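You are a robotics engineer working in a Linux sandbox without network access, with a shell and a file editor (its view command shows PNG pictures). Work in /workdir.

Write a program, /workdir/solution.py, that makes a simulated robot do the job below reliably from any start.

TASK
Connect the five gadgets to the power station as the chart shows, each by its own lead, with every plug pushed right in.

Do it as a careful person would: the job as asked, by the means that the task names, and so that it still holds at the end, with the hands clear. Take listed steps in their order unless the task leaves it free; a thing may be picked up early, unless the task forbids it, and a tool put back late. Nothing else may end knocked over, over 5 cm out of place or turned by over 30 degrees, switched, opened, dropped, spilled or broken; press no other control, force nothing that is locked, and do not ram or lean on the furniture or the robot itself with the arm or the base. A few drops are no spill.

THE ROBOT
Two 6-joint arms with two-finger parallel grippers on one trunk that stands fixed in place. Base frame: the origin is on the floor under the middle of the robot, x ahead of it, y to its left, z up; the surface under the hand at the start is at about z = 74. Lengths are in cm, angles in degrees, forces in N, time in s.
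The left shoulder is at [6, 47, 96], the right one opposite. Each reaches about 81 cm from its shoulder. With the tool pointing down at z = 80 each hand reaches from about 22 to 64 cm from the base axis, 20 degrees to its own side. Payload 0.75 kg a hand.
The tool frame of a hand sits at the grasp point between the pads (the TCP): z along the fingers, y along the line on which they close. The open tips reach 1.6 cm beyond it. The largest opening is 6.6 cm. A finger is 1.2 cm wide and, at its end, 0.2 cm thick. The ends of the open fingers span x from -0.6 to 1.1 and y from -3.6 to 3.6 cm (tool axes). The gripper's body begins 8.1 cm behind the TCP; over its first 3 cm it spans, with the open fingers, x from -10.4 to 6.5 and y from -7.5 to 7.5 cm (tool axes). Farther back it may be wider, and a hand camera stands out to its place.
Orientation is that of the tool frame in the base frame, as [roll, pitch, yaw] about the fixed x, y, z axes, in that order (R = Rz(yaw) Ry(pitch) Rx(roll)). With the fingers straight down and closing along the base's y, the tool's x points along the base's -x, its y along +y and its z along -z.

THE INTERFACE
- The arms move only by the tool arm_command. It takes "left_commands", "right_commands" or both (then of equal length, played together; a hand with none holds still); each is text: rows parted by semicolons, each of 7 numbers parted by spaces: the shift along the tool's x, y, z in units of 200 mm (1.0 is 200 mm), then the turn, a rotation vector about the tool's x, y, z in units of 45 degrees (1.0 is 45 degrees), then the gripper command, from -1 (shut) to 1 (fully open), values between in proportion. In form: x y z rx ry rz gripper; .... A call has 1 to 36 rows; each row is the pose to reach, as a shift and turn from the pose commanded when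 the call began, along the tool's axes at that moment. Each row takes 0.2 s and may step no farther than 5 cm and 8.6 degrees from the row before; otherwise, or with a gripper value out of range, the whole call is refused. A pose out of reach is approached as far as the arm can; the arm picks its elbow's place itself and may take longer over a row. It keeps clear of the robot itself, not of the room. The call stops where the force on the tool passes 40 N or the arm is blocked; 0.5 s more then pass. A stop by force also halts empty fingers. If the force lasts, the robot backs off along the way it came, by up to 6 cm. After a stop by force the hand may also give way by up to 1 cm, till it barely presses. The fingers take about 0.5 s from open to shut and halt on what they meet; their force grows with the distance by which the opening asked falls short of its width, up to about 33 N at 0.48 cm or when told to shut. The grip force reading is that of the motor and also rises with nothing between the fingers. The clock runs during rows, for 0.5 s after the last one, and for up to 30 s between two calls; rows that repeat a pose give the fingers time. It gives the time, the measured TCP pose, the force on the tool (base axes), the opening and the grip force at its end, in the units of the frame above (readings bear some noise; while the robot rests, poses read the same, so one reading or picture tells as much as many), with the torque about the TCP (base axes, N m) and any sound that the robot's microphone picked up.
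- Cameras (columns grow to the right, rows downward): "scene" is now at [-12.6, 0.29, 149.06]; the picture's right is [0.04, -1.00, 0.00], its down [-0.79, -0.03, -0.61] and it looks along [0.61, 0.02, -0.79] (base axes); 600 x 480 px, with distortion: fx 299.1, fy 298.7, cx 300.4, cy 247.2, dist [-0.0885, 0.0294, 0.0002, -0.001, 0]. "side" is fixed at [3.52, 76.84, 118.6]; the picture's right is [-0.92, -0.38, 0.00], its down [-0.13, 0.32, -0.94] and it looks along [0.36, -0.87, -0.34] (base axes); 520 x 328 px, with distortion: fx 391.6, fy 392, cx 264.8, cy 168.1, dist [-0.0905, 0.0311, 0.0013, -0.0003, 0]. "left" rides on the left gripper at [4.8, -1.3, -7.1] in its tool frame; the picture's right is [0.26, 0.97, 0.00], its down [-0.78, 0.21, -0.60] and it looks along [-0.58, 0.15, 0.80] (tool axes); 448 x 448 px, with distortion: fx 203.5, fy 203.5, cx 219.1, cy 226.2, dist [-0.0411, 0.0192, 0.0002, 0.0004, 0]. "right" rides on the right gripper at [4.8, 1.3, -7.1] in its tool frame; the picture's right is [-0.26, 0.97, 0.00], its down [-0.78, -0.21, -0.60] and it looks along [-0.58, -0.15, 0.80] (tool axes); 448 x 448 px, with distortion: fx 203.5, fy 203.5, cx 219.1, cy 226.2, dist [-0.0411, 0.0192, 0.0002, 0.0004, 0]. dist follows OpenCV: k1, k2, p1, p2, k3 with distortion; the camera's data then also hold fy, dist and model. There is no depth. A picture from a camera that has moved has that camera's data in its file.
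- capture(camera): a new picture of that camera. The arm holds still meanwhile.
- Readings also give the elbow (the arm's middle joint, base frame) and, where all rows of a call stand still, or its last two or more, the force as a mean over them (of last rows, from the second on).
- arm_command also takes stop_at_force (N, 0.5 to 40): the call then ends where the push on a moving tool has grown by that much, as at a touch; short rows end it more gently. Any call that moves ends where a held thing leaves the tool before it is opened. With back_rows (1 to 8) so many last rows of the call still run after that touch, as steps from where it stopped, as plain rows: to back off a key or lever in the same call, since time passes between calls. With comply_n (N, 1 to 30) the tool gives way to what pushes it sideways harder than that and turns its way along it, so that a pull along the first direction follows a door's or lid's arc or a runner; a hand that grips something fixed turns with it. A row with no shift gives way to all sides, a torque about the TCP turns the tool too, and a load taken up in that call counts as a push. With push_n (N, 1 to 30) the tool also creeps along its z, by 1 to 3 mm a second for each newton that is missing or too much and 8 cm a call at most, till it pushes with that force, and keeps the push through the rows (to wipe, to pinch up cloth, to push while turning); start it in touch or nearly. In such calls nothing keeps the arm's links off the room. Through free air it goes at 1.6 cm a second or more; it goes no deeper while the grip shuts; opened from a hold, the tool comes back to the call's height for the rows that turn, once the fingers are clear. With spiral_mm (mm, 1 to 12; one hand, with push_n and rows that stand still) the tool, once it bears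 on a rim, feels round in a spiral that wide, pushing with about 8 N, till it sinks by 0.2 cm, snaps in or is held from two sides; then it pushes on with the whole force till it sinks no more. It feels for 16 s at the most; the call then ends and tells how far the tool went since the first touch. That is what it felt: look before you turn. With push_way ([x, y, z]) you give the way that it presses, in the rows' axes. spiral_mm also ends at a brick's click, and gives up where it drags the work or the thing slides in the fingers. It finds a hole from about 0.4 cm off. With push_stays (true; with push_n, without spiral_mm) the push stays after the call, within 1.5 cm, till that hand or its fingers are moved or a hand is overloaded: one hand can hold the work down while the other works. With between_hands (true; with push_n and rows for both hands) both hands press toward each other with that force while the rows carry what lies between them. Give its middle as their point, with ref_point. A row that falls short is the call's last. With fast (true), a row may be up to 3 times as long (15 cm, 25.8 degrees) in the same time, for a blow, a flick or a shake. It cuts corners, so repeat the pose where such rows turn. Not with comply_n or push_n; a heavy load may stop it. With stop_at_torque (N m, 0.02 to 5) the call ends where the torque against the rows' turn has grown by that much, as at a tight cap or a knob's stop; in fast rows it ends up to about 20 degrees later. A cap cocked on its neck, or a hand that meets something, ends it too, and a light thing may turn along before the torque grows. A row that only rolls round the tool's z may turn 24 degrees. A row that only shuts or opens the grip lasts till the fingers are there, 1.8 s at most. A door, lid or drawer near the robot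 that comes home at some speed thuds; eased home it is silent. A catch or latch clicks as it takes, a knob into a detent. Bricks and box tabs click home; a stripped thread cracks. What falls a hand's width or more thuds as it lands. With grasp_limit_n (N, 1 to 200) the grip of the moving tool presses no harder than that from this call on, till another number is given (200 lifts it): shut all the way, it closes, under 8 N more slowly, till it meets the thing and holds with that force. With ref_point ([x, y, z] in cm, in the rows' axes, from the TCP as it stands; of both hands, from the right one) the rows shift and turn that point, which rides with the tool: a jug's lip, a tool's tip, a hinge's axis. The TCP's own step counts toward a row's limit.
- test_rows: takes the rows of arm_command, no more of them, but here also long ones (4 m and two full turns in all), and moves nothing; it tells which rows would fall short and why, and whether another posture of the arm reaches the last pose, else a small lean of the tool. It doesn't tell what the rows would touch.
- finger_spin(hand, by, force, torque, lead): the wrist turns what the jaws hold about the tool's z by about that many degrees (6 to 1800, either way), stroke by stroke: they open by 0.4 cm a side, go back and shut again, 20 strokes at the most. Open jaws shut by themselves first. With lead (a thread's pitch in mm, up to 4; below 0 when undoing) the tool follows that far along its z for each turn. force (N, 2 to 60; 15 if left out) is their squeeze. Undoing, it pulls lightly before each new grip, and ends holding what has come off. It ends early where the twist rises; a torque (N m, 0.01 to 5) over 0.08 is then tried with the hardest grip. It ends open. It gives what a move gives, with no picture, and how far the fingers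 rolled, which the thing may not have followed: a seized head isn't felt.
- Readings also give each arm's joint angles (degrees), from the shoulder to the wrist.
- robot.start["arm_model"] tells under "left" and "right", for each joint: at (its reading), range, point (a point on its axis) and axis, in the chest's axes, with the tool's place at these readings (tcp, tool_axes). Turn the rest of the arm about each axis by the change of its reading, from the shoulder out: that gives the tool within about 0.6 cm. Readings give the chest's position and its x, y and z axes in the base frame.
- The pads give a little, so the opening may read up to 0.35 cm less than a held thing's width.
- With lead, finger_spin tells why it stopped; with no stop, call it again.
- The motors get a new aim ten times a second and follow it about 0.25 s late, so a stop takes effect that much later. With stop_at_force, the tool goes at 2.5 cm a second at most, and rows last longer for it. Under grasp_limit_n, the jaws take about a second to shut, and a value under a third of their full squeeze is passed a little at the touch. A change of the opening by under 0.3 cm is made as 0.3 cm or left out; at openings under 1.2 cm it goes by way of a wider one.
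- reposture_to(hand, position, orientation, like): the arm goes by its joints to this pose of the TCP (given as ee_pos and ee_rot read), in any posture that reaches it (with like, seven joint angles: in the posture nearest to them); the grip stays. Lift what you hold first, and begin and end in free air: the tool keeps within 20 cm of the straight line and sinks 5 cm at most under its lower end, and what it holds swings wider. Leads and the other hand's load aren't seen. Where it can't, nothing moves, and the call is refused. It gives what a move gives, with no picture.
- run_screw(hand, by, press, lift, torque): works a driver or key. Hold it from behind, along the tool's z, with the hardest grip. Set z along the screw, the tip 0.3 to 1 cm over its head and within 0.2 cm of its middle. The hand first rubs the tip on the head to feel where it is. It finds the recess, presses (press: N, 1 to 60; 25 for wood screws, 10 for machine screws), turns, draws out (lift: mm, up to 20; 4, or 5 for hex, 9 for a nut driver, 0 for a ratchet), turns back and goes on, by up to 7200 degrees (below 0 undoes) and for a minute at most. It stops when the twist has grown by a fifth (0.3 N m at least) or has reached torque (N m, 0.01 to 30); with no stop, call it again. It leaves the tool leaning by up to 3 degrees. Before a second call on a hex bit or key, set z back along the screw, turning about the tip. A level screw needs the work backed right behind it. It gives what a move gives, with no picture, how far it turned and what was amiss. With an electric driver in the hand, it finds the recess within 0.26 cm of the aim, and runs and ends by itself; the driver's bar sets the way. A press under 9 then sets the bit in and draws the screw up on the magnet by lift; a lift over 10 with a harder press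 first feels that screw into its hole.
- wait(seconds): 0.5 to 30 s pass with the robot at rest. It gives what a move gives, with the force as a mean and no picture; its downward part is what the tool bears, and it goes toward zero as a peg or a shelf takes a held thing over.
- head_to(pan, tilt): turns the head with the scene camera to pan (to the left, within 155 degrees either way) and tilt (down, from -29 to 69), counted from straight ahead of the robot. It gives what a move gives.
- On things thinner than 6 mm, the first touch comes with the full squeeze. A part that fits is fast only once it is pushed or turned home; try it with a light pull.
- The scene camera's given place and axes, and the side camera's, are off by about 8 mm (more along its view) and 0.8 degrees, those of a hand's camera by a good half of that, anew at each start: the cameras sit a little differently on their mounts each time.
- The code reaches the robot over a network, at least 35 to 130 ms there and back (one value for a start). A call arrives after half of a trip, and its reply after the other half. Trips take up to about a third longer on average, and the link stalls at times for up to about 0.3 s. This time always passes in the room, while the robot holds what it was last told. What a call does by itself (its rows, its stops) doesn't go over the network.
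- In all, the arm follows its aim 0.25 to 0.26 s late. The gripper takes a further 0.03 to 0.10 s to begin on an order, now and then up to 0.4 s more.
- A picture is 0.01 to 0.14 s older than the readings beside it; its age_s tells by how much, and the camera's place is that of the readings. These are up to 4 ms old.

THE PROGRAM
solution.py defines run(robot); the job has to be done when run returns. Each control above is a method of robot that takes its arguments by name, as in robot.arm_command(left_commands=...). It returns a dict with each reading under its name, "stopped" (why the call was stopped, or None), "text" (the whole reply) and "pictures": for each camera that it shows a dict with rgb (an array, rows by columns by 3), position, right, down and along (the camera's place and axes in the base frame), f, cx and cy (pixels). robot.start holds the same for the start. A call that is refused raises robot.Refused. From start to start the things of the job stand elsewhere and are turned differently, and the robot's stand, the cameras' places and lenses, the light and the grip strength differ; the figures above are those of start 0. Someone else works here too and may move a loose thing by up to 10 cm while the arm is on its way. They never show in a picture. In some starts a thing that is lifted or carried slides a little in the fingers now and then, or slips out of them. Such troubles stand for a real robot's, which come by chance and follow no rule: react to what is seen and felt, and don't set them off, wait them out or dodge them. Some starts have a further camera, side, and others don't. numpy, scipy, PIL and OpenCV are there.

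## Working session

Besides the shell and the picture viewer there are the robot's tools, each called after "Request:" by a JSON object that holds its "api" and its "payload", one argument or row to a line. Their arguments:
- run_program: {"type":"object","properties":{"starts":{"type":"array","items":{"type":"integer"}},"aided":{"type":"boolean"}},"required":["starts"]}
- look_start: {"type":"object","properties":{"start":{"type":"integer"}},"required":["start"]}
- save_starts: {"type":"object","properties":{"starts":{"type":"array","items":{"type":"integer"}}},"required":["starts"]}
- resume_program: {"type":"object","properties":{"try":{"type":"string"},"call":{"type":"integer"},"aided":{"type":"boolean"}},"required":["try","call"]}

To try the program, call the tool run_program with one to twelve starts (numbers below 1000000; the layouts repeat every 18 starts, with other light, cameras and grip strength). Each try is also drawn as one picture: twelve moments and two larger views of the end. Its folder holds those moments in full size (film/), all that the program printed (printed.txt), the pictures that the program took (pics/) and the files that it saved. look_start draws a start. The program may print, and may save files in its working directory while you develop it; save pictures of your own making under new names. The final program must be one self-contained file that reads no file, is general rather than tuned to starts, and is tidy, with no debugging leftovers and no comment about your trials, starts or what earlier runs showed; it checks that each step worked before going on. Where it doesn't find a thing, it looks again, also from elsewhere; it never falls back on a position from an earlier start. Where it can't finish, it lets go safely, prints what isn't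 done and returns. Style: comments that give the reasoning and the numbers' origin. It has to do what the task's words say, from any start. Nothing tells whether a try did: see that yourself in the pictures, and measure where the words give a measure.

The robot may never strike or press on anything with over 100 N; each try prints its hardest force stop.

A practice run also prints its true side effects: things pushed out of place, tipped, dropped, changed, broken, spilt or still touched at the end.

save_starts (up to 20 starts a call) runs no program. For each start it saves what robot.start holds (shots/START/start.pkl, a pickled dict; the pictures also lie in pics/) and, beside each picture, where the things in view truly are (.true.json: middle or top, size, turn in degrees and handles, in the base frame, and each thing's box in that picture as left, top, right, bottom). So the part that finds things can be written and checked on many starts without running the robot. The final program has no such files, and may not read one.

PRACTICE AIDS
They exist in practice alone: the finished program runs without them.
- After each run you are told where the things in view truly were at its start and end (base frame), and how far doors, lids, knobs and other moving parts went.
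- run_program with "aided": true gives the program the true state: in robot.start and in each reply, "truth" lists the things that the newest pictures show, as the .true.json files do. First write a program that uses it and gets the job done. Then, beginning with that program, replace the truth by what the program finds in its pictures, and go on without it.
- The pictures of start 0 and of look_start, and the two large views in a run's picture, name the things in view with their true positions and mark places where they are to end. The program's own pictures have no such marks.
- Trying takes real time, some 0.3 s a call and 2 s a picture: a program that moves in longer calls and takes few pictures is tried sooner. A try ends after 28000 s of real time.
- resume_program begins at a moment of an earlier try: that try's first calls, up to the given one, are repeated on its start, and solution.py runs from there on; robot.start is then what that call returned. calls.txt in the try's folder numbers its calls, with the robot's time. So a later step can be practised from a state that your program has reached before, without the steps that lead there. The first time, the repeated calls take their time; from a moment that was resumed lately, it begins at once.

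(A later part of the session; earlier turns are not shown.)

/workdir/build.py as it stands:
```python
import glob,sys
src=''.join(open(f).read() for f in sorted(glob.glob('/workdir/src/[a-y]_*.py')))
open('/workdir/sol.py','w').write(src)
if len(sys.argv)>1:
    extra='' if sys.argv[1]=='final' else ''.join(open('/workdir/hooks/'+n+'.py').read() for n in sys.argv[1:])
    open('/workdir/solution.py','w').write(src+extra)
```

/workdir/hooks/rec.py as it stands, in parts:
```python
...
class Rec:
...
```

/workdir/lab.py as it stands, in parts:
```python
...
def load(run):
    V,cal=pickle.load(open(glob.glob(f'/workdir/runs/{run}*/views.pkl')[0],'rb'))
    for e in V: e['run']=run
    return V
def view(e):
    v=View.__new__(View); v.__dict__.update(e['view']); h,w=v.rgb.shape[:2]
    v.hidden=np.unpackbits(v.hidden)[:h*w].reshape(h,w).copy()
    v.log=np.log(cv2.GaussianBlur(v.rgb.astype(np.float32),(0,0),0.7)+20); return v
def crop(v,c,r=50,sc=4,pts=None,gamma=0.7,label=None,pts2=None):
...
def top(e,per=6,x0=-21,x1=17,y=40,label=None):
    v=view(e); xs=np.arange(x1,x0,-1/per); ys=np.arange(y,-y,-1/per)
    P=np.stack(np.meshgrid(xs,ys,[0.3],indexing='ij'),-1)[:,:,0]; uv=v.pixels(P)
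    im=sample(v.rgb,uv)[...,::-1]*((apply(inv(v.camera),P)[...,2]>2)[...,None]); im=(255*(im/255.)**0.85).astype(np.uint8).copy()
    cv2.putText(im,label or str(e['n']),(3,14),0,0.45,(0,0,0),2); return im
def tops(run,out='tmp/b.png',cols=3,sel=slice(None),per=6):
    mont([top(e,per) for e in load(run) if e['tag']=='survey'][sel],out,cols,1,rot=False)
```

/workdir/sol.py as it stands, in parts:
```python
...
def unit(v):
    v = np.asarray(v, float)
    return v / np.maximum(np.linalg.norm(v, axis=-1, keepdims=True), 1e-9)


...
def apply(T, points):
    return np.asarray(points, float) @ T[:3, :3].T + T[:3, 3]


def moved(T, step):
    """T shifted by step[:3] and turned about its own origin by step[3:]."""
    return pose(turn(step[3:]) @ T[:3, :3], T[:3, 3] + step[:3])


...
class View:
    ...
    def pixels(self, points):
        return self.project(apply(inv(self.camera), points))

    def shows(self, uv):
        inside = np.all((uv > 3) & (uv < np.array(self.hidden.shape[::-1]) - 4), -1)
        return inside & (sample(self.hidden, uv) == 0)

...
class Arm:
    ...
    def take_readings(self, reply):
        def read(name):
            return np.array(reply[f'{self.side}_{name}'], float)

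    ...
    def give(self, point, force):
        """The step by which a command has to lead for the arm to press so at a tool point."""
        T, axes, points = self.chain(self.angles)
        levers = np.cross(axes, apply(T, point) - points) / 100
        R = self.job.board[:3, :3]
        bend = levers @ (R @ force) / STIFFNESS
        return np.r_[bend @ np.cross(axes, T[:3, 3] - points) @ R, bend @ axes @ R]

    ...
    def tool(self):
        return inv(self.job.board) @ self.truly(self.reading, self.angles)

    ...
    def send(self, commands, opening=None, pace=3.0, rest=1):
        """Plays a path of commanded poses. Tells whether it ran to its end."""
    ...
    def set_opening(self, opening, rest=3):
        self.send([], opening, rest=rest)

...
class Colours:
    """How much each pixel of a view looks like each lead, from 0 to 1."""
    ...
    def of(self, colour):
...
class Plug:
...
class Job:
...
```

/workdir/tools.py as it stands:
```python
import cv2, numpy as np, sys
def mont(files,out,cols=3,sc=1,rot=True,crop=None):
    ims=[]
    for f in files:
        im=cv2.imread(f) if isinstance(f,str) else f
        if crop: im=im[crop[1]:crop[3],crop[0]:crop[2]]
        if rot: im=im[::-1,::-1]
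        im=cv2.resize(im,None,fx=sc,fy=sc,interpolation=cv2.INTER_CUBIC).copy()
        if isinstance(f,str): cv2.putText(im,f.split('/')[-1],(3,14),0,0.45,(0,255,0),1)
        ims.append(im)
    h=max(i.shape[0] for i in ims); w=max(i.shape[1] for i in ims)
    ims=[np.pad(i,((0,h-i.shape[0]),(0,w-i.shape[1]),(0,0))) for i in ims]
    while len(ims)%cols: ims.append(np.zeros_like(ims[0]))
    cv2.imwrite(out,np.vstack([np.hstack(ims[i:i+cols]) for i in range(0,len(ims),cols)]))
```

View /workdir/start0/pics/000_scene.png

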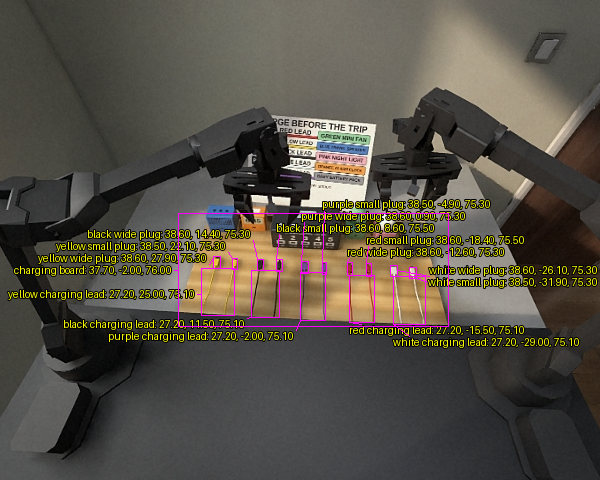

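```bash
cd /workdir && cat > tmp/pushes.py <<'E'
import sys,re
for run in sys.argv[1:]:
    import glob
    row=[]
    for l in open(glob.glob(f'runs/{run}*/log.txt')[0]):
        m=re.match(r'\[(\d+)\] push (\d+) \[(.*?)\] ([\d.]+)',l)
        if m: v=[float(x) for x in m[3].split()]; row.append(f'{-v[0]*100:.0f}/{float(m[4]):.0f}'); last=v
        elif ' direct ' in l: print(l.strip(),end=': ')
        elif ' result ' in l: print(' '.join(row),'=>',l.split('plug')[1].strip()); row=[]
E
./py tmp/pushes.py 016_start0 016_start3; ./py -c "
from lab import *
tops('016_start0',cols=4,per=5)"
```

```text
[74] direct purple small plug right 15: -13/15 2/5 4/18 10/19 11/12 13/17 22/14 25/20 34/14 36/19 40/18 => True 10 [-0.64 -0.06 -0.09]
[127] direct purple wide plug right 15: -2/21 -1/16 15/11 14/9 22/7 23/16 24/8 29/9 29/13 41/12 42/12 42/20 42/19 43/15 44/26 45/31 50/29 78/23 => True 17 [-0.95  0.18 -0.06]
[237] direct black small plug right 15: -2/14 6/14 15/16 18/8 29/5 32/8 32/10 34/16 37/12 42/20 47/14 47/15 51/25 58/18 60/19 62/33 64/31 69/22 71/32 73/31 92/24 97/29 => True 21 [-1.12 -0.02 -0.16]
[301] direct black wide plug left 15: -3/27 20/22 28/15 29/26 36/24 38/30 55/10 56/14 56/29 59/24 64/25 70/38 72/34 73/35 => False 13 [-0.71 -0.09  0.1 ]
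[359] direct black wide plug left 13: 8/33 10/28 14/33 15/25 16/8 18/12 18/10 17/19 18/20 18/15 20/22 19/13 19/19 22/25 22/18 23/17 22/18 24/24 26/28 26/21 27/24 28/22 30/28 30/33 => False 23 [-0.32 -0.   -0.  ]
[454] direct red wide plug left 15: 8/20 23/20 27/21 31/8 33/16 35/22 39/12 43/24 51/10 53/10 59/12 60/20 66/11 69/17 70/24 74/15 75/21 78/21 80/31 => True 18 [-1.2   0.01 -0.03]
[74] direct purple small plug right 15: 6/18 8/14 14/9 16/15 23/11 24/14 33/14 36/11 38/11 41/22 44/15 46/19 => True 11 [-0.76 -0.01 -0.11]
[129] direct purple wide plug right 20: 19/27 18/20 18/10 29/21 45/6 47/5 48/17 48/16 45/20 48/35 48/32 52/30 => False 11 [-0.71  0.11  0.06]
[186] direct purple wide plug right 21: -1/26 21/23 24/16 28/28 32/25 40/27 46/22 46/31 48/33 50/28 56/33 57/34 60/31 68/9 68/30 69/22 73/13 74/17 94/26 => True 18 [-1.11  0.01  0.01]
[247] direct black wide plug left 15: -7/27 7/24 16/28 20/23 22/24 25/5 28/32 32/21 45/9 48/18 48/29 52/9 55/20 56/38 57/33 58/32 60/29 62/30 => False 17 [-0.59 -0.01  0.02]
[309] direct black wide plug left 15: -8/21 8/28 17/5 21/6 22/7 29/17 31/6 32/9 33/18 34/27 34/33 34/19 38/27 44/33 46/33 48/28 52/17 53/38 55/34 60/30 62/20 64/32 79/20 => True 22 [-1.02 -0.14 -0.03]
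[426] direct black small plug right 22: 12/17 18/17 19/16 23/22 26/12 27/16 26/17 27/24 32/31 36/23 39/25 41/26 54/30 56/32 60/31 68/22 70/28 73/25 76/27 86/26 89/28 93/31 95/33 101/32 => False 23 [-1.04 -0.03 -0.02]
[572] direct red wide plug left 15: 7/19 19/16 21/21 24/9 28/19 33/13 36/19 40/22 43/28 44/18 49/27 57/15 60/22 62/24 64/27 66/31 68/25 70/34 71/32 72/32 74/26 75/24 77/32 79/31 => False 23 [-0.82  0.04  0.01]
[641] direct red wide plug left 15: [672] direct red small plug right 15: 6/24 19/19 32/25 33/20 38/27 47/5 47/18 51/24 50/15 63/24 69/12 71/32 72/33 74/32 75/35 76/23 76/33 76/38 77/23 83/9 => False 19 [-0.82 -0.03  0.01]
[736] direct red small plug right 15: 1/24 26/5 30/9 31/6 42/20 42/15 45/18 47/11 49/10 54/23 56/15 56/15 59/13 65/12 71/13 97/14 111/20 => False 16 [-1.11  0.01 -0.35]
[821] direct white wide plug left 24: -42/35 -41/29 -40/29 -39/21 -36/19 => False 4 [0.36 0.22 0.35]
[867] direct white wide plug left 24: 11/28 16/18 19/7 22/6 27/8 28/14 30/9 31/14 32/12 32/12 53/11 56/27 58/34 60/39 62/35 => False 14 [-0.61 -0.09  0.  ]
[952] direct white small plug left 15: -8/20 17/20 32/22 37/15 47/24 51/11 52/23 54/18 58/21 65/28 74/23 77/23 77/33 79/31 80/30 => False 14 [-0.8  -0.04 -0.04]
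[1011] direct white small plug left 15: -0/21 28/18 27/7 27/10 28/18 28/16 38/6 39/22 44/7 45/9 54/7 54/20 57/7 58/21 61/20 62/17 66/21 => True 16 [-0.94 -0.15 -0.22]
[1070] direct yellow small plug left 15: 1/18 17/19 20/16 23/12 26/20 31/18 37/12 38/23 40/28 51/18 56/11 58/24 61/23 62/18 66/27 => True 14 [-0.96 -0.   -0.22]
```

View /workdir/tmp/b.png

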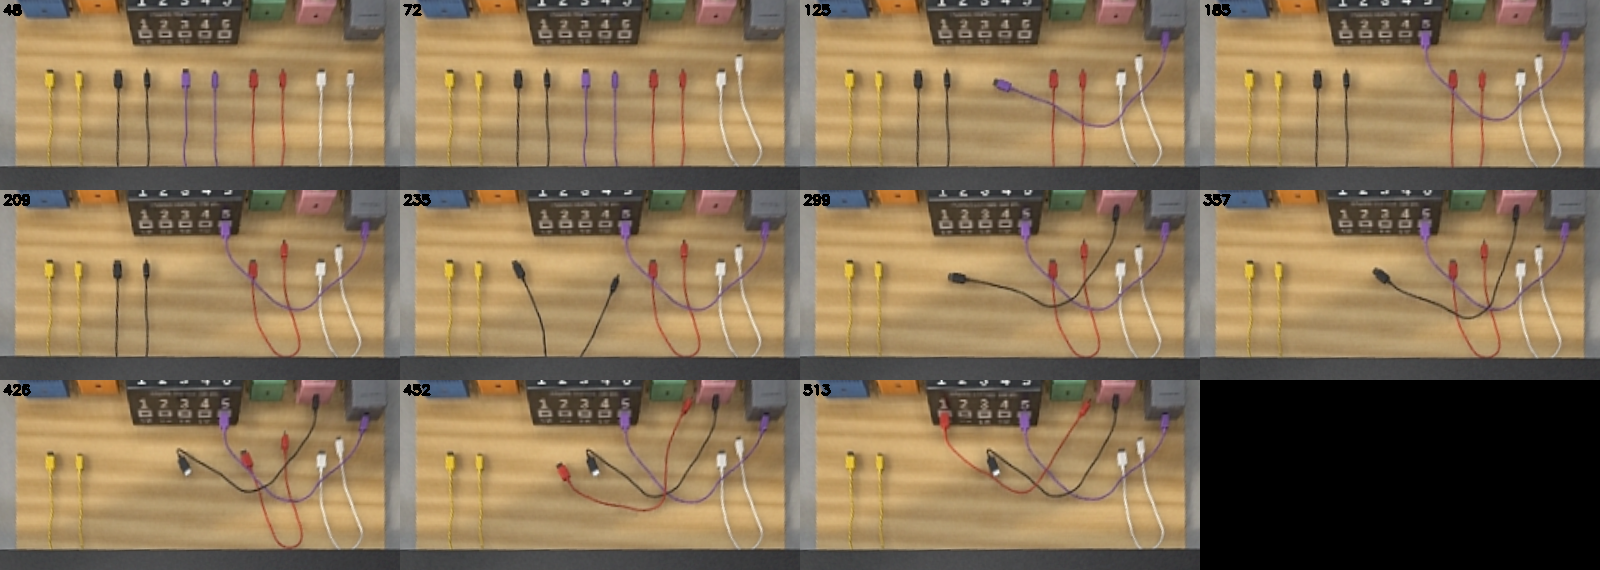

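```bash
cd /workdir && sed -n '/^\[301\]/,/^\[359\]/p' runs/016_start0/log.txt | cut -c1-200; grep -n "STOP" runs/016_start*/printed.txt | cut -c1-250; sed -n '325,352p' runs/016_start0/calls.txt | cut -c1-160
```

```text
[301] board 144 162 [ 0.15 -0.04 -0.01  0.04 -0.03  0.22]
[301] patch [('wide', False, 0.89), ('wide', True, 0.48)] [-0.6   8.3   0.41] 80.7
[301] spot err [0.2  0.2  0.01] 0 90 [74.9, 75.8]
[301] direct black wide plug left 15
[303] board 74 82 [ 0.01  0.03  0.03  0.19 -0.12 -0.33]
[303] patch [('wide', False, 0.96), ('wide', True, 0.5)] [-0.58  8.37  0.42] 81.28
[303] spot err [0.22 0.27 0.02] 0 90 [74.9, 75.8]
[306] low 37 44 [ 0.    0.12 -0.02 -0.47  0.79  0.22] err [0.22 0.27 0.02] 0 90 [74.9, 75.8]
[312] grip 12 31 [-0.01  0.02  0.   -0.17  0.02  0.3 ] -0.14 1.57 err [ 0.24  0.42 -0.05] 0.2
[314] held 20 31 [ 0.01  0.01 -0.01 -1.01  0.14  0.46] err [ 0.17  0.41 -0.05] -2.0
[316] socket 35 35 [ 0.01  0.04  0.01 -0.03 -0.04  0.17] [0.1  0.02 0.05]
[316] held 21 31 [ 0.01 -0.01  0.    0.    0.11 -0.14] err [ 0.39  0.3  -0.03] -0.2
[319] socket 30 30 [ 0.05  0.05  0.   -0.09 -0.1   0.45] [0.09 0.02 0.04]
[319] held 20 31 [ 0.   -0.    0.    0.01 -0.04 -0.11] err [ 0.33  0.21 -0.04] -2.1
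[322] socket 33 33 [ 0.08  0.05 -0.02 -0.13 -0.13  0.48] [0.06 0.02 0.03]
[322] held 16 23 [-0.    0.    0.    0.01 -0.02 -0.09] err [ 0.39  0.21 -0.07] -1.9
[325] socket 33 33 [ 0.09  0.07 -0.04 -0.09 -0.16  0.59] [0.05 0.01 0.03]
[325] held 16 23 [-0.   -0.   -0.    0.01 -0.01 -0.07] err [ 0.35  0.3  -0.09] -2.0
[328] socket 36 36 [ 0.1   0.07 -0.02 -0.08 -0.24  0.59] [0.02 0.01 0.02]
[328] held 15 23 [-0.    0.    0.    0.01 -0.04 -0.05] err [ 0.37  0.25 -0.11] -2.1
[334] push 0 [ 0.03 -0.06  0.  ] 27.43
[335] push 1 [-0.2  -0.11 -0.07] 21.85
[336] push 2 [-0.28 -0.05  0.08] 15.28
[337] push 3 [-0.29 -0.05  0.07] 26.48
[338] push 4 [-0.36 -0.05  0.09] 24.44
[339] push 5 [-0.38 -0.04  0.1 ] 29.99
[340] socket 40 44 [ 0.07  0.05  0.01 -0.07 -0.32  0.51] [0.02 0.02 0.02]
[340] held 14 22 [-0.    0.   -0.01 -0.02  0.85 -0.01] err [ 0.35  0.22 -0.11] 0.0
[341] push 6 [-0.55 -0.09  0.1 ] 9.79
[342] push 7 [-0.56 -0.09  0.1 ] 14.14
[343] push 8 [-0.56 -0.09  0.09] 29.25
[344] push 9 [-0.59 -0.07  0.1 ] 24.48
[345] push 10 [-0.64 -0.08  0.06] 25.2
[346] push 11 [-0.7  -0.06  0.11] 37.73
[347] push 12 [-0.72 -0.06  0.11] 33.68
[348] push 13 [-0.73 -0.06  0.1 ] 34.77
[349] result black wide plug False 13 [-0.71 -0.09  0.1 ]
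[357] survey rew 1,-11 -1 | reb 4,-17 1 | yew 1,30 1 | yef 1,24 3 | blw -0,4 56 | whw 1,-24 -3 | whf 4,-28 2 B [37.9 -2. ] 0
[359] board 144 145 [ 0.15  0.1   0.   -0.01  0.11  0.02]
runs/016_start0/printed.txt:11:  [349] STOP stopped in row 2 (left hand): the force on the tool passed its limit at 40 N (the readings are from after the stop); the commanded pose is now the mea
runs/016_start2/printed.txt:9:  [261] STOP stopped in row 2 (right hand): the force on the tool passed its limit at 40 N (the readings are from after the stop); the commanded pose is now the me
runs/016_start2/printed.txt:24:  [607] STOP stopped in row 3 (right hand): the force on the tool passed its limit at 40 N (the readings are from after the stop); the commanded pose is now the me
runs/016_start3/printed.txt:5:  [176] STOP stopped in row 3 (right hand): the force on the tool passed its limit at 40 N (the readings are from after the stop); the commanded pose is now the me
runs/016_start3/printed.txt:11:  [299] STOP stopped in row 4 (left hand): the force on the tool passed its limit at 40 N (the readings are from after the stop); the commanded pose is now the mea
runs/016_start3/printed.txt:29:  [663] STOP stopped in row 2 (left hand): the force on the tool passed its limit at 40 N (the readings are from after the stop); the commanded pose is now the mea
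runs/016_start3/printed.txt:32:  [726] STOP stopped in row 4 (right hand): the force on the tool passed its limit at 40 N (the readings are from after the stop); the commanded pose is now the me
runs/016_start3/printed.txt:44:  [916] STOP stopped in row 2 (left hand): the force on the tool passed its limit at 40 N (the readings are from after the stop); the commanded pose is now the mea
runs/016_start3/printed.txt:49:  [1001] STOP stopped in row 3 (left hand): the force on the tool passed its limit at 40 N (the readings are from after the stop); the commanded pose is now the mea
325 392.1 s capture
326 393.1 s arm_command
327 394.1 s arm_command
328 394.2 s capture
329 395.2 s arm_command
330 396.2 s arm_command
331 397.2 s arm_command
332 398.2 s arm_command
333 399.1 s arm_command
334 400.1 s arm_command
335 401.9 s arm_command
336 403.5 s arm_command
337 405.1 s arm_command
338 406.7 s arm_command
339 408.3 s arm_command
340 408.3 s capture
341 409.9 s arm_command
342 411.5 s arm_command
343 413.1 s arm_command
344 414.7 s arm_command
345 416.3 s arm_command
346 417.8 s arm_command
347 419.6 s arm_command
348 421.2 s arm_command
349 422.1 s arm_command
350 424.1 s arm_command
351 425.3 s arm_command
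352 426.3 s arm_command
```

```bash
cd /workdir && cat > tmp/mkpx.py <<'E'
import sys
from lab import *
run,n,mode=sys.argv[1],int(sys.argv[2]),sys.argv[3]
V,cal=pickle.load(open(glob.glob(f'/workdir/runs/{run}*/views.pkl')[0],'rb'))
h=[e for e in V if e['tag']=='held' and e['n']<=n][-1]; s=[e for e in V if e['tag']=='socket' and e['n']<=n][-1]
k=0 if h['side']=='left' else 1
st=dict(k=k,errors=cal[k][0].tolist(),mount=cal[k][1].tolist(),board=h['board'].tolist(),held=h['held'].tolist(),socket=s['socket'].tolist(),kind=h['kind'])
m=pickle.load(open(glob.glob('/workdir/shots/%s/start.pkl'%run.split('start')[1])[0],'rb'))
open('hooks/px.py','w').write('ST=%r\nMODE=%r\nMODEL=%r\n'%(st,mode,{q:(m[q] if q=='arm_model' else np.array(m[q]).tolist()) for q in('arm_model','chest axes','chest position')})+open('hooks/px0.py').read())
E
cat > hooks/px0.py <<'E'
def run(robot):
    for q in MODEL: robot.start.setdefault(q,MODEL[q])
    robot.start['pictures']={s:robot.capture(camera=s)['pictures'][s] for s in ('left','right')}
    job=Job(Rec(robot)); arm=job.arms[ST['k']]
    arm.errors=np.array(ST['errors']); arm.mount=np.array(ST['mount']); job.board=np.array(ST['board']); held=np.array(ST['held']); socket=np.array(ST['socket']); arm.opening=0
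    plug=Plug('black',ST['kind'],'station',3)
    miss=lambda: socket[:3,3]-apply(arm.tool()@held,plug.tip)
    print('start',miss(),arm.force,'give10',arm.give(held[:3,3],10*X)*(1,1,1,57,57,57))
    R=job.board[:3,:3]
    def cmd(step): return moved(arm.command,np.r_[R@step[:3],R@step[3:]])
    if MODE=='pn':
        way=arm.reading[:3,:3].T@R@unit(arm.give(held[:3,3],X)[:3])
        for f in (15,22,30):
            o=job.robot.arm_command(**{arm.side+'_commands':';'.join(['0 0 0 0 0 0 -1']*8)},push_n=f,push_way=[float(v) for v in way]); arm.take_readings(o)
            print(f,miss(),arm.force,o['time'],'snap' in o['text'],o['text'][:400] if f==15 else '')
            if 'snap' in o['text']: break
    else:
        for f in eval(MODE):
            base=arm.command; top=cmd(arm.give(held[:3,3],f*X))
            ok=arm.send([top,top,top,base],pace=4.9,rest=0)
            print(f,ok,miss(),arm.force,job.robot.t,'snap' in arm.heard)
            if 'snap' in arm.heard: break
    arm.set_opening(3); print(miss())
E
ls shots; ./py tmp/mkpx.py 016_start0 341 pn && python3 build.py rec px
```

```text
0
1
10
11
12
13
14
15
16
17
2
3
4
5
6
7
8
9
```

Request:
{"api": "resume_program", "payload": {
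  "try": "016_start0",
  "call": 341
}}

```text
start 0: the program ran to its end; ended at 417 s after 6 calls; force stops 3, the hardest at 40 N; side effects: none; picture: runs/017_start0/film.png
truly, at the start (base frame, cm): red charging lead middle [27.2, -15.5, 75.1]; red wide plug middle [38.6, -12.6, 75.3], turned -90.0 degrees; red small plug middle [38.6, -18.4, 75.5], turned -90.0 degrees; yellow charging lead middle [27.2, 25.0, 75.1]; yellow wide plug middle [38.6, 27.9, 75.3], turned -90.0 degrees; yellow small plug middle [38.5, 22.1, 75.3], turned -90.0 degrees; black charging lead middle [27.2, 11.5, 75.1]; black wide plug middle [38.6, 14.4, 75.3], turned -90.0 degrees; black small plug middle [38.6, 8.6, 75.5], turned -90.0 degrees; white charging lead middle [27.2, -29.0, 75.1]; white wide plug middle [38.6, -26.1, 75.3], turned -90.0 degrees; white small plug middle [38.5, -31.9, 75.3], turned -90.0 degrees; purple charging lead middle [27.2, -2.0, 75.1]; purple wide plug middle [38.6, 0.9, 75.3], turned -90.0 degrees; purple small plug middle [38.5, -4.9, 75.3], turned -90.0 degrees; charging board middle [37.7, -2.0, 76.0], turned -90.0 degrees
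truly, at the end (base frame, cm): red charging lead middle [29.6, -17.6, 75.1]; red wide plug middle [38.8, -12.6, 75.3], turned -88.0 degrees; red small plug middle [42.6, -18.8, 75.5], turned -89.0 degrees; yellow charging lead middle [27.2, 25.0, 75.1]; yellow wide plug middle [38.6, 27.9, 75.3], turned -90.0 degrees; yellow small plug middle [38.5, 22.1, 75.3], turned -90.0 degrees; black charging lead middle [37.2, -13.1, 76.2]; black wide plug middle [44.1, 0.7, 78.0], turned -82.0 degrees; black small plug middle [48.9, -24.5, 77.0], turned -91.0 degrees; white charging lead middle [29.2, -29.8, 75.1]; white wide plug middle [38.8, -26.1, 75.3], turned -90.0 degrees; white small plug middle [41.8, -29.7, 75.3], turned -84.0 degrees; purple charging lead middle [36.1, -20.6, 76.2]; purple wide plug middle [44.5, -6.8, 78.1], turned -87.0 degrees; purple small plug middle [45.4, -34.0, 77.1], turned -92.0 degrees; charging board middle [37.9, -2.0, 76.0], turned -90.0 degrees
start [-0.57 -0.1   0.14] [-8.9  3.7  1.2] give10 [ 1.65  0.79  0.57 -0.38 -1.27  1.12]
  [1] STOP stopped in row 7 (left hand): the force on the tool passed its limit at 40 N (the readings are from after the stop); the commanded pose is now the mea
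15 [-0.77 -0.06  0.16] [ 6.7 -9.1  2.1] 412.0 False time: 412.0
left_ee_pos: [43.65, 1.75, 79.31]
left_ee_rot: [-178.7, 12.0, -176.2]
left_wrist_force: [6.7, -9.1, 2.1]
left_mean force: [-24.84, 18.68, -1.12]
left_torque: [0.31, 0.15, 0.13]
left_finger_gap: 1.57
left_grip_force: 33.6
left_joint angles: [53.4, 54.2, 0.0, 55.1, -10.4, 63.5, 61.1]
left_elbow: [22.6, 24.71, 108.71]
right_ee_pos: [27.95, -39.85, 98.25]
right_ee_rot: [179.6, -0.2, 179.6]
  [2] STOP stopped in row 6 (left hand): the force on the tool passed its limit at 40 N (the readings are from after the stop); the commanded pose is now the mea
22 [-0.79 -0.08  0.18] [ 13.8 -19.5   3.4] 413.7 False 
  [3] STOP stopped in row 6 (left hand): the force on the tool passed its limit at 40 N (the readings are from after the stop); the commanded pose is now the mea
30 [-0.79 -0.08  0.21] [ 14.7 -19.7   4.1] 415.3 False 
[-0.81 -0.06  0.01]
```

```bash
cd /workdir && ./py tmp/mkpx.py 016_start0 341 "(6,9,12,15,18,21)" && python3 build.py rec px
```

```text
(no output)
```

Request:
{"api": "resume_program", "payload": {
  "try": "016_start0",
  "call": 341
}}

```text
start 0: the program ran to its end; ended at 418 s after 8 calls; force stops 1, the hardest at 40 N; side effects: none; picture: runs/018_start0/film.png
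truly, at the start (base frame, cm): red charging lead middle [27.2, -15.5, 75.1]; red wide plug middle [38.6, -12.6, 75.3], turned -90.0 degrees; red small plug middle [38.6, -18.4, 75.5], turned -90.0 degrees; yellow charging lead middle [27.2, 25.0, 75.1]; yellow wide plug middle [38.6, 27.9, 75.3], turned -90.0 degrees; yellow small plug middle [38.5, 22.1, 75.3], turned -90.0 degrees; black charging lead middle [27.2, 11.5, 75.1]; black wide plug middle [38.6, 14.4, 75.3], turned -90.0 degrees; black small plug middle [38.6, 8.6, 75.5], turned -90.0 degrees; white charging lead middle [27.2, -29.0, 75.1]; white wide plug middle [38.6, -26.1, 75.3], turned -90.0 degrees; white small plug middle [38.5, -31.9, 75.3], turned -90.0 degrees; purple charging lead middle [27.2, -2.0, 75.1]; purple wide plug middle [38.6, 0.9, 75.3], turned -90.0 degrees; purple small plug middle [38.5, -4.9, 75.3], turned -90.0 degrees; charging board middle [37.7, -2.0, 76.0], turned -90.0 degrees
truly, at the end (base frame, cm): red charging lead middle [29.6, -17.6, 75.1]; red wide plug middle [38.8, -12.6, 75.3], turned -88.0 degrees; red small plug middle [42.6, -18.8, 75.5], turned -89.0 degrees; yellow charging lead middle [27.2, 25.0, 75.1]; yellow wide plug middle [38.6, 27.9, 75.3], turned -90.0 degrees; yellow small plug middle [38.5, 22.1, 75.3], turned -90.0 degrees; black charging lead middle [37.5, -12.7, 76.3]; black wide plug middle [44.5, 1.1, 78.1], turned -88.0 degrees; black small plug middle [48.9, -24.5, 77.0], turned -91.0 degrees; white charging lead middle [29.2, -29.8, 75.1]; white wide plug middle [38.8, -26.1, 75.3], turned -90.0 degrees; white small plug middle [41.8, -29.7, 75.3], turned -84.0 degrees; purple charging lead middle [36.1, -20.5, 76.2]; purple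 wide plug middle [44.5, -6.6, 78.1], turned -87.0 degrees; purple small plug middle [45.4, -34.0, 77.1], turned -92.0 degrees; charging board middle [37.9, -2.0, 76.0], turned -90.0 degrees
start [-0.57 -0.1   0.14] [-8.9  3.7  1.2] give10 [ 1.65  0.79  0.57 -0.38 -1.27  1.12]
6 True [-0.65 -0.11  0.16] [  2.7 -13.3  -0.3] 411.6 False
9 True [-0.74 -0.1   0.16] [ 0.  -6.5  0.6] 413.1 False
12 True [-0.76 -0.11  0.15] [-4.2 -1.4 -0.6] 414.4 False
15 True [-0.77 -0.12  0.14] [-15.3  14.   -1.9] 415.8 False
  [5] STOP stopped in row 3 (left hand): the force on the tool passed its limit at 40 N (the readings are from after the stop); the commanded pose is now the mea
18 False [-1.2  -0.27  0.13] [ 10.7 -11.6   2.3] 416.9 True
[-0.87 -0.14  0.14]
```

```bash
cd /workdir && tail -12 runs/016_start2/printed.txt | cut -c1-200; ls runs/016_start2/pics | grep scene | tail -8; ls runs/016_start3/pics | grep scene | tail -4; grep -h STOP runs/01[68]*/printed.txt | head -1; tail -3 runs/016_start3/log.txt | cut -c1-200
```

```text
  File "<frozen runpy>", line 203, in _run_module_as_main
  File "<frozen runpy>", line 88, in _run_code
  File "solution.py", line 1290, in run
    job.survey()
    ~~~~~~~~~~^^
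  File "solution.py", line 951, in survey
    view = self.overview()
  File "solution.py", line 865, in overview
    raise Setback('the board with the station is not to be seen')
<run_path>.Setback: the board with the station is not to be seen
707_scene.json
707_scene.png
709_scene.json
709_scene.png
711_scene.json
711_scene.png
713_scene.json
713_scene.png
917_scene.json
917_scene.png
977_scene.json
977_scene.png
  [349] STOP stopped in row 2 (left hand): the force on the tool passed its limit at 40 N (the readings are from after the stop); the commanded pose is now the mea
[1117] push 13 [-0.62  0.01 -0.03] 17.83
[1118] push 14 [-0.66  0.02 -0.05] 26.93
[1119] result yellow small plug True 14 [-0.96 -0.   -0.22]
```

```bash
cd /workdir && ./py -c "
from tools import *
mont(['runs/016_start2/pics/709_scene.png','runs/016_start3/pics/1123_scene.png' if 0 else sorted(__import__('glob').glob('runs/016_start3/pics/1???_scene.png'))[-3]],'tmp/a.png',2,1.3,rot=False)"; grep -n -A3 "the commanded pose" runs/016_start3/*.txt | head -5 | cut -c1-400; grep survey runs/016_start2/log.txt | tail -4 | cut -c1-250
```

```text
runs/016_start3/printed.txt:5:  [176] STOP stopped in row 3 (right hand): the force on the tool passed its limit at 40 N (the readings are from after the stop); the commanded pose is now the me
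runs/016_start3/printed.txt-6-[176 t229] result purple wide plug False 11 [-0.71  0.11  0.06]
runs/016_start3/printed.txt-7-the purple wide plug did not snap in
runs/016_start3/printed.txt-8-[186 t247] direct purple wide plug right 21
--
[442] survey yew 1,30 -178 | yef 1,24 2 | blw 1,16 172 | blb 7,-45 139 | whw 1,-24 -1 | whf 4,-28 1 B [37.8 -7. ] 0
[471] survey yew 1,30 179 | yef 1,24 1 | blw 1,16 172 | blb 6,-45 142 | whw 1,-24 -1 | whf 4,-28 1 B [37.8 -7. ] 0
[497] survey yew 1,30 -179 | yef 1,24 3 | blw 2,3 -24 | blb 7,-45 146 | whw 1,-24 0 | whf 4,-28 1 B [37.8 -7. ] 0
[552] survey yew 1,30 -179 | yef 1,24 3 | blw 0,1 153 | blb 7,-45 142 | whw 1,-24 -1 | whf 4,-28 2 B [37.9 -7. ] 0
```

View /workdir/tmp/a.png

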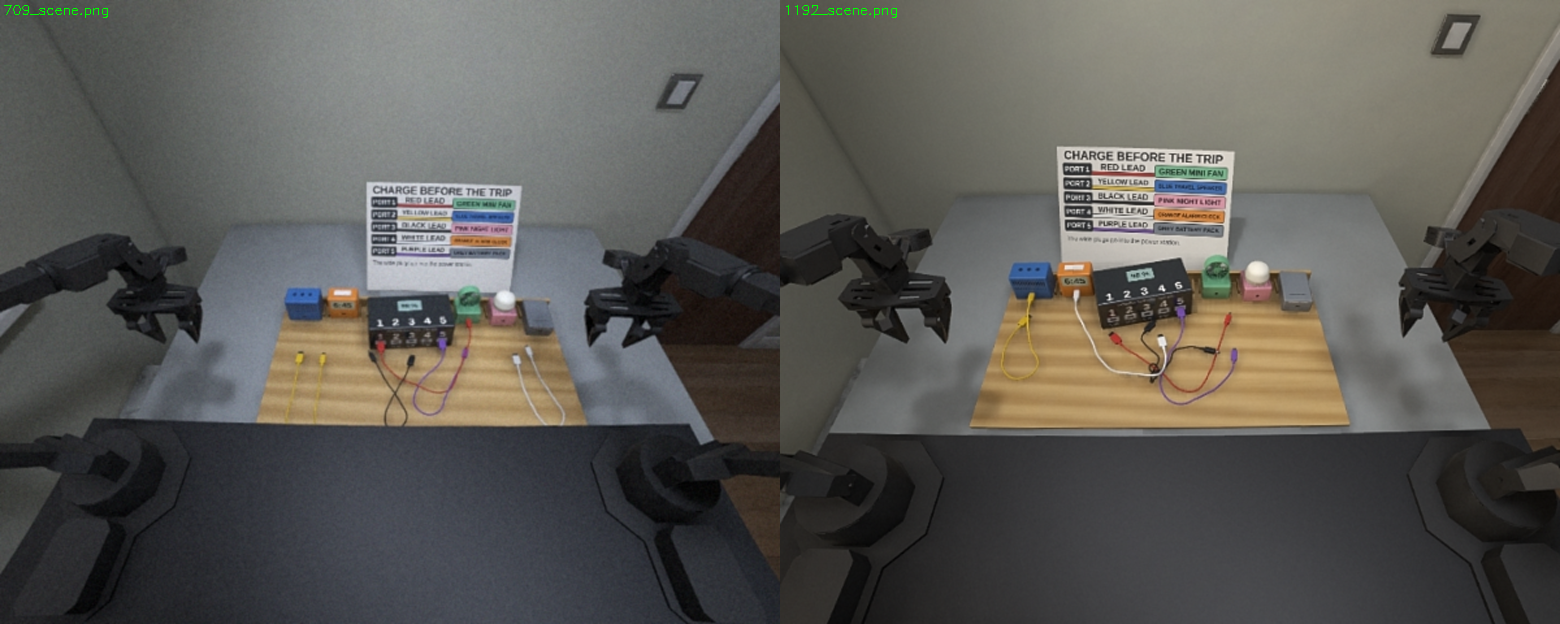

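```bash
cd /workdir && ./py -c "
from lab import *
mont([top(e,5,x0=-15,x1=24) for e in load('016_start3') if e['tag']=='survey'][7:]+[top(e,5,x0=-15,x1=24) for e in load('016_start2') if e['tag']=='survey'][2:],'tmp/b.png',4,1,rot=False)"; cut -c1-110 runs/016_start3/printed.txt | sed -n '24,62p'
```

```text
  [562] heard: pop
[572 t774] direct red wide plug left 15
[630 t845] result red wide plug False 23 [-0.82  0.04  0.01]
the red wide plug did not snap in
[641 t865] direct red wide plug left 15
  [663] STOP stopped in row 2 (left hand): the force on the tool passed its limit at 40 N (the readings are fr
the left arm met something
[672 t903] direct red small plug right 15
  [726] STOP stopped in row 4 (right hand): the force on the tool passed its limit at 40 N (the readings are f
[726 t967] result red small plug False 19 [-0.82 -0.03  0.01]
the red small plug did not snap in
[736 t986] direct red small plug right 15
[786 t1043] result red small plug False 16 [-1.11  0.01 -0.35]
the red small plug did not snap in
[797 t1064] relay white wide plug right 15 [0.  0.5 0. ] 30.0
[821 t1103] direct white wide plug left 24
[858 t1141] result white wide plug False 4 [0.36 0.22 0.35]
the white wide plug did not snap in
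[867 t1160] direct white wide plug left 24
  [881] heard: pop
  [916] STOP stopped in row 2 (left hand): the force on the tool passed its limit at 40 N (the readings are fr
[916 t1216] result white wide plug False 14 [-0.61 -0.09  0.  ]
the white wide plug did not snap in
[928 t1239] relay white small plug right 21 [ 3. -2.  0.] 0.0
[952 t1278] direct white small plug left 15
  [1001] STOP stopped in row 3 (left hand): the force on the tool passed its limit at 40 N (the readings are f
[1001 t1336] result white small plug False 14 [-0.8  -0.04 -0.04]
the white small plug did not snap in
[1011 t1354] direct white small plug left 15
[1062 t1415] result white small plug True 16 [-0.94 -0.15 -0.22]
[1070 t1430] direct yellow small plug left 15
[1119 t1486] result yellow small plug True 14 [-0.96 -0.   -0.22]
the board with the station is not to be seen
the board with the station is not to be seen
real 1104.907765865326 sim 1526.3 calls 1141
Traceback (most recent call last):
```

View /workdir/tmp/b.png

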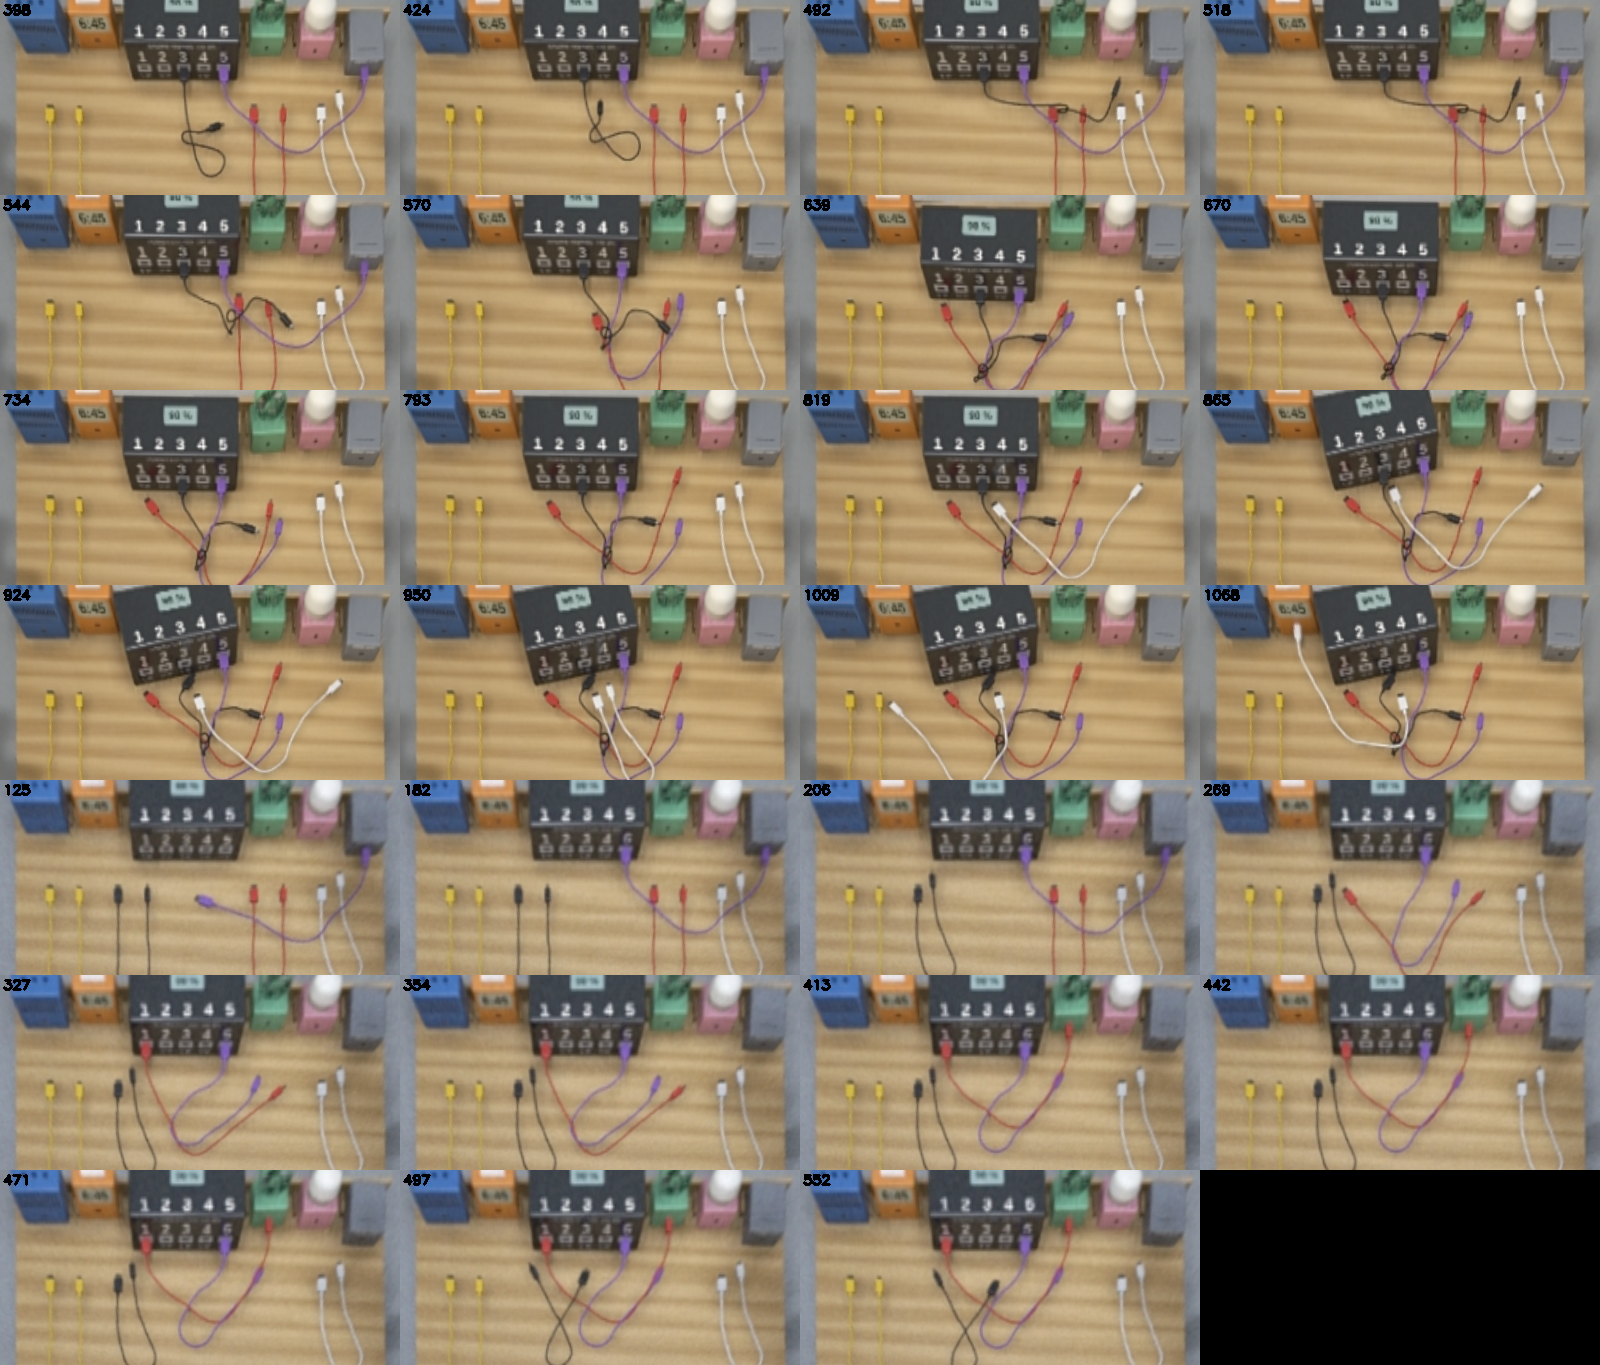

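```bash
cd /workdir && sed -n '/^\[413\]/,/^\[442\]/p' runs/016_start2/log.txt | grep -v "] board" | cut -c1-220 | head -14; ./py -c "
from lab import *
V=[e for e in load('016_start2') if e['tag']=='spot' and 413<e['n']<442]
ims=[]
for e in V[:12]:
    v=view(e); uv=v.pixels(np.array([4,13.3,.6]))
    if v.shows(uv[None])[0]:
        c=Colours(v); ims.append(crop(v,uv,50,3,label=str(e['n']))); v.rgb=np.repeat((c.of('black')*255).astype(np.uint8)[...,None],3,2); ims.append(crop(v,uv,50,3))
mont(ims,'tmp/a.png',4,1,rot=False)
import pickle
m=pickle.load(open('shots/0/start.pkl','rb'))['arm_model']; print(m['left']['range'],m['right']['range'])"
```

```text
[413] survey yew 1,30 4 | yef 0,24 -179 | blw 1,16 173 | blb 7,-45 145 | whw 1,-24 -2 | whf 4,-28 1 B [37.8 -7. ] 0
[415] spot err [  3.35 -58.77   0.  ] -40 90 [74.9, 76.1]
[418] patch [('wide', False, 0.95), ('barrel', False, 0.67), ('wide', True, 0.45)] [ 0.9  16.45  0.41] -2.09
[418] patch [('wide', True, 0.84), ('barrel', False, 0.82), ('wide', False, 0.6)] [ 3.32 13.57  0.85] 6.82
[418] spot err [  3.35 -58.77   0.  ] -40 90 [74.9, 76.1]
[420] spot err [  3.35 -58.77   0.  ] -40 90 [74.9, 76.1]
[423] spot err [  3.35 -58.77   0.  ] -40 90 [74.9, 76.1]
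[425] spot err [  3.35 -58.77   0.  ] -40 90 [74.9, 76.1]
[427] spot err [  3.35 -58.77   0.  ] -40 90 [74.9, 76.1]
[430] spot err [  3.35 -58.77   0.  ] -40 90 [74.9, 76.1]
[432] spot err [  3.35 -58.77   0.  ] -40 90 [74.9, 76.1]
[434] spot err [  3.35 -58.77   0.  ] -40 90 [74.9, 76.1]
[437] spot err [  3.35 -58.77   0.  ] -40 90 [74.9, 76.1]
[439] spot err [  3.35 -58.77   0.  ] -40 90 [74.9, 76.1]
[[-175.0, 175.0], [-104.0, 70.0], [0.0, 0.0], [2.0, 178.0], [-175.0, 175.0], [-105.0, 126.0], [-175.0, 175.0]] [[-175.0, 175.0], [-104.0, 70.0], [0.0, 0.0], [2.0, 178.0], [-175.0, 175.0], [-105.0, 126.0], [-175.0, 175.0]]
```

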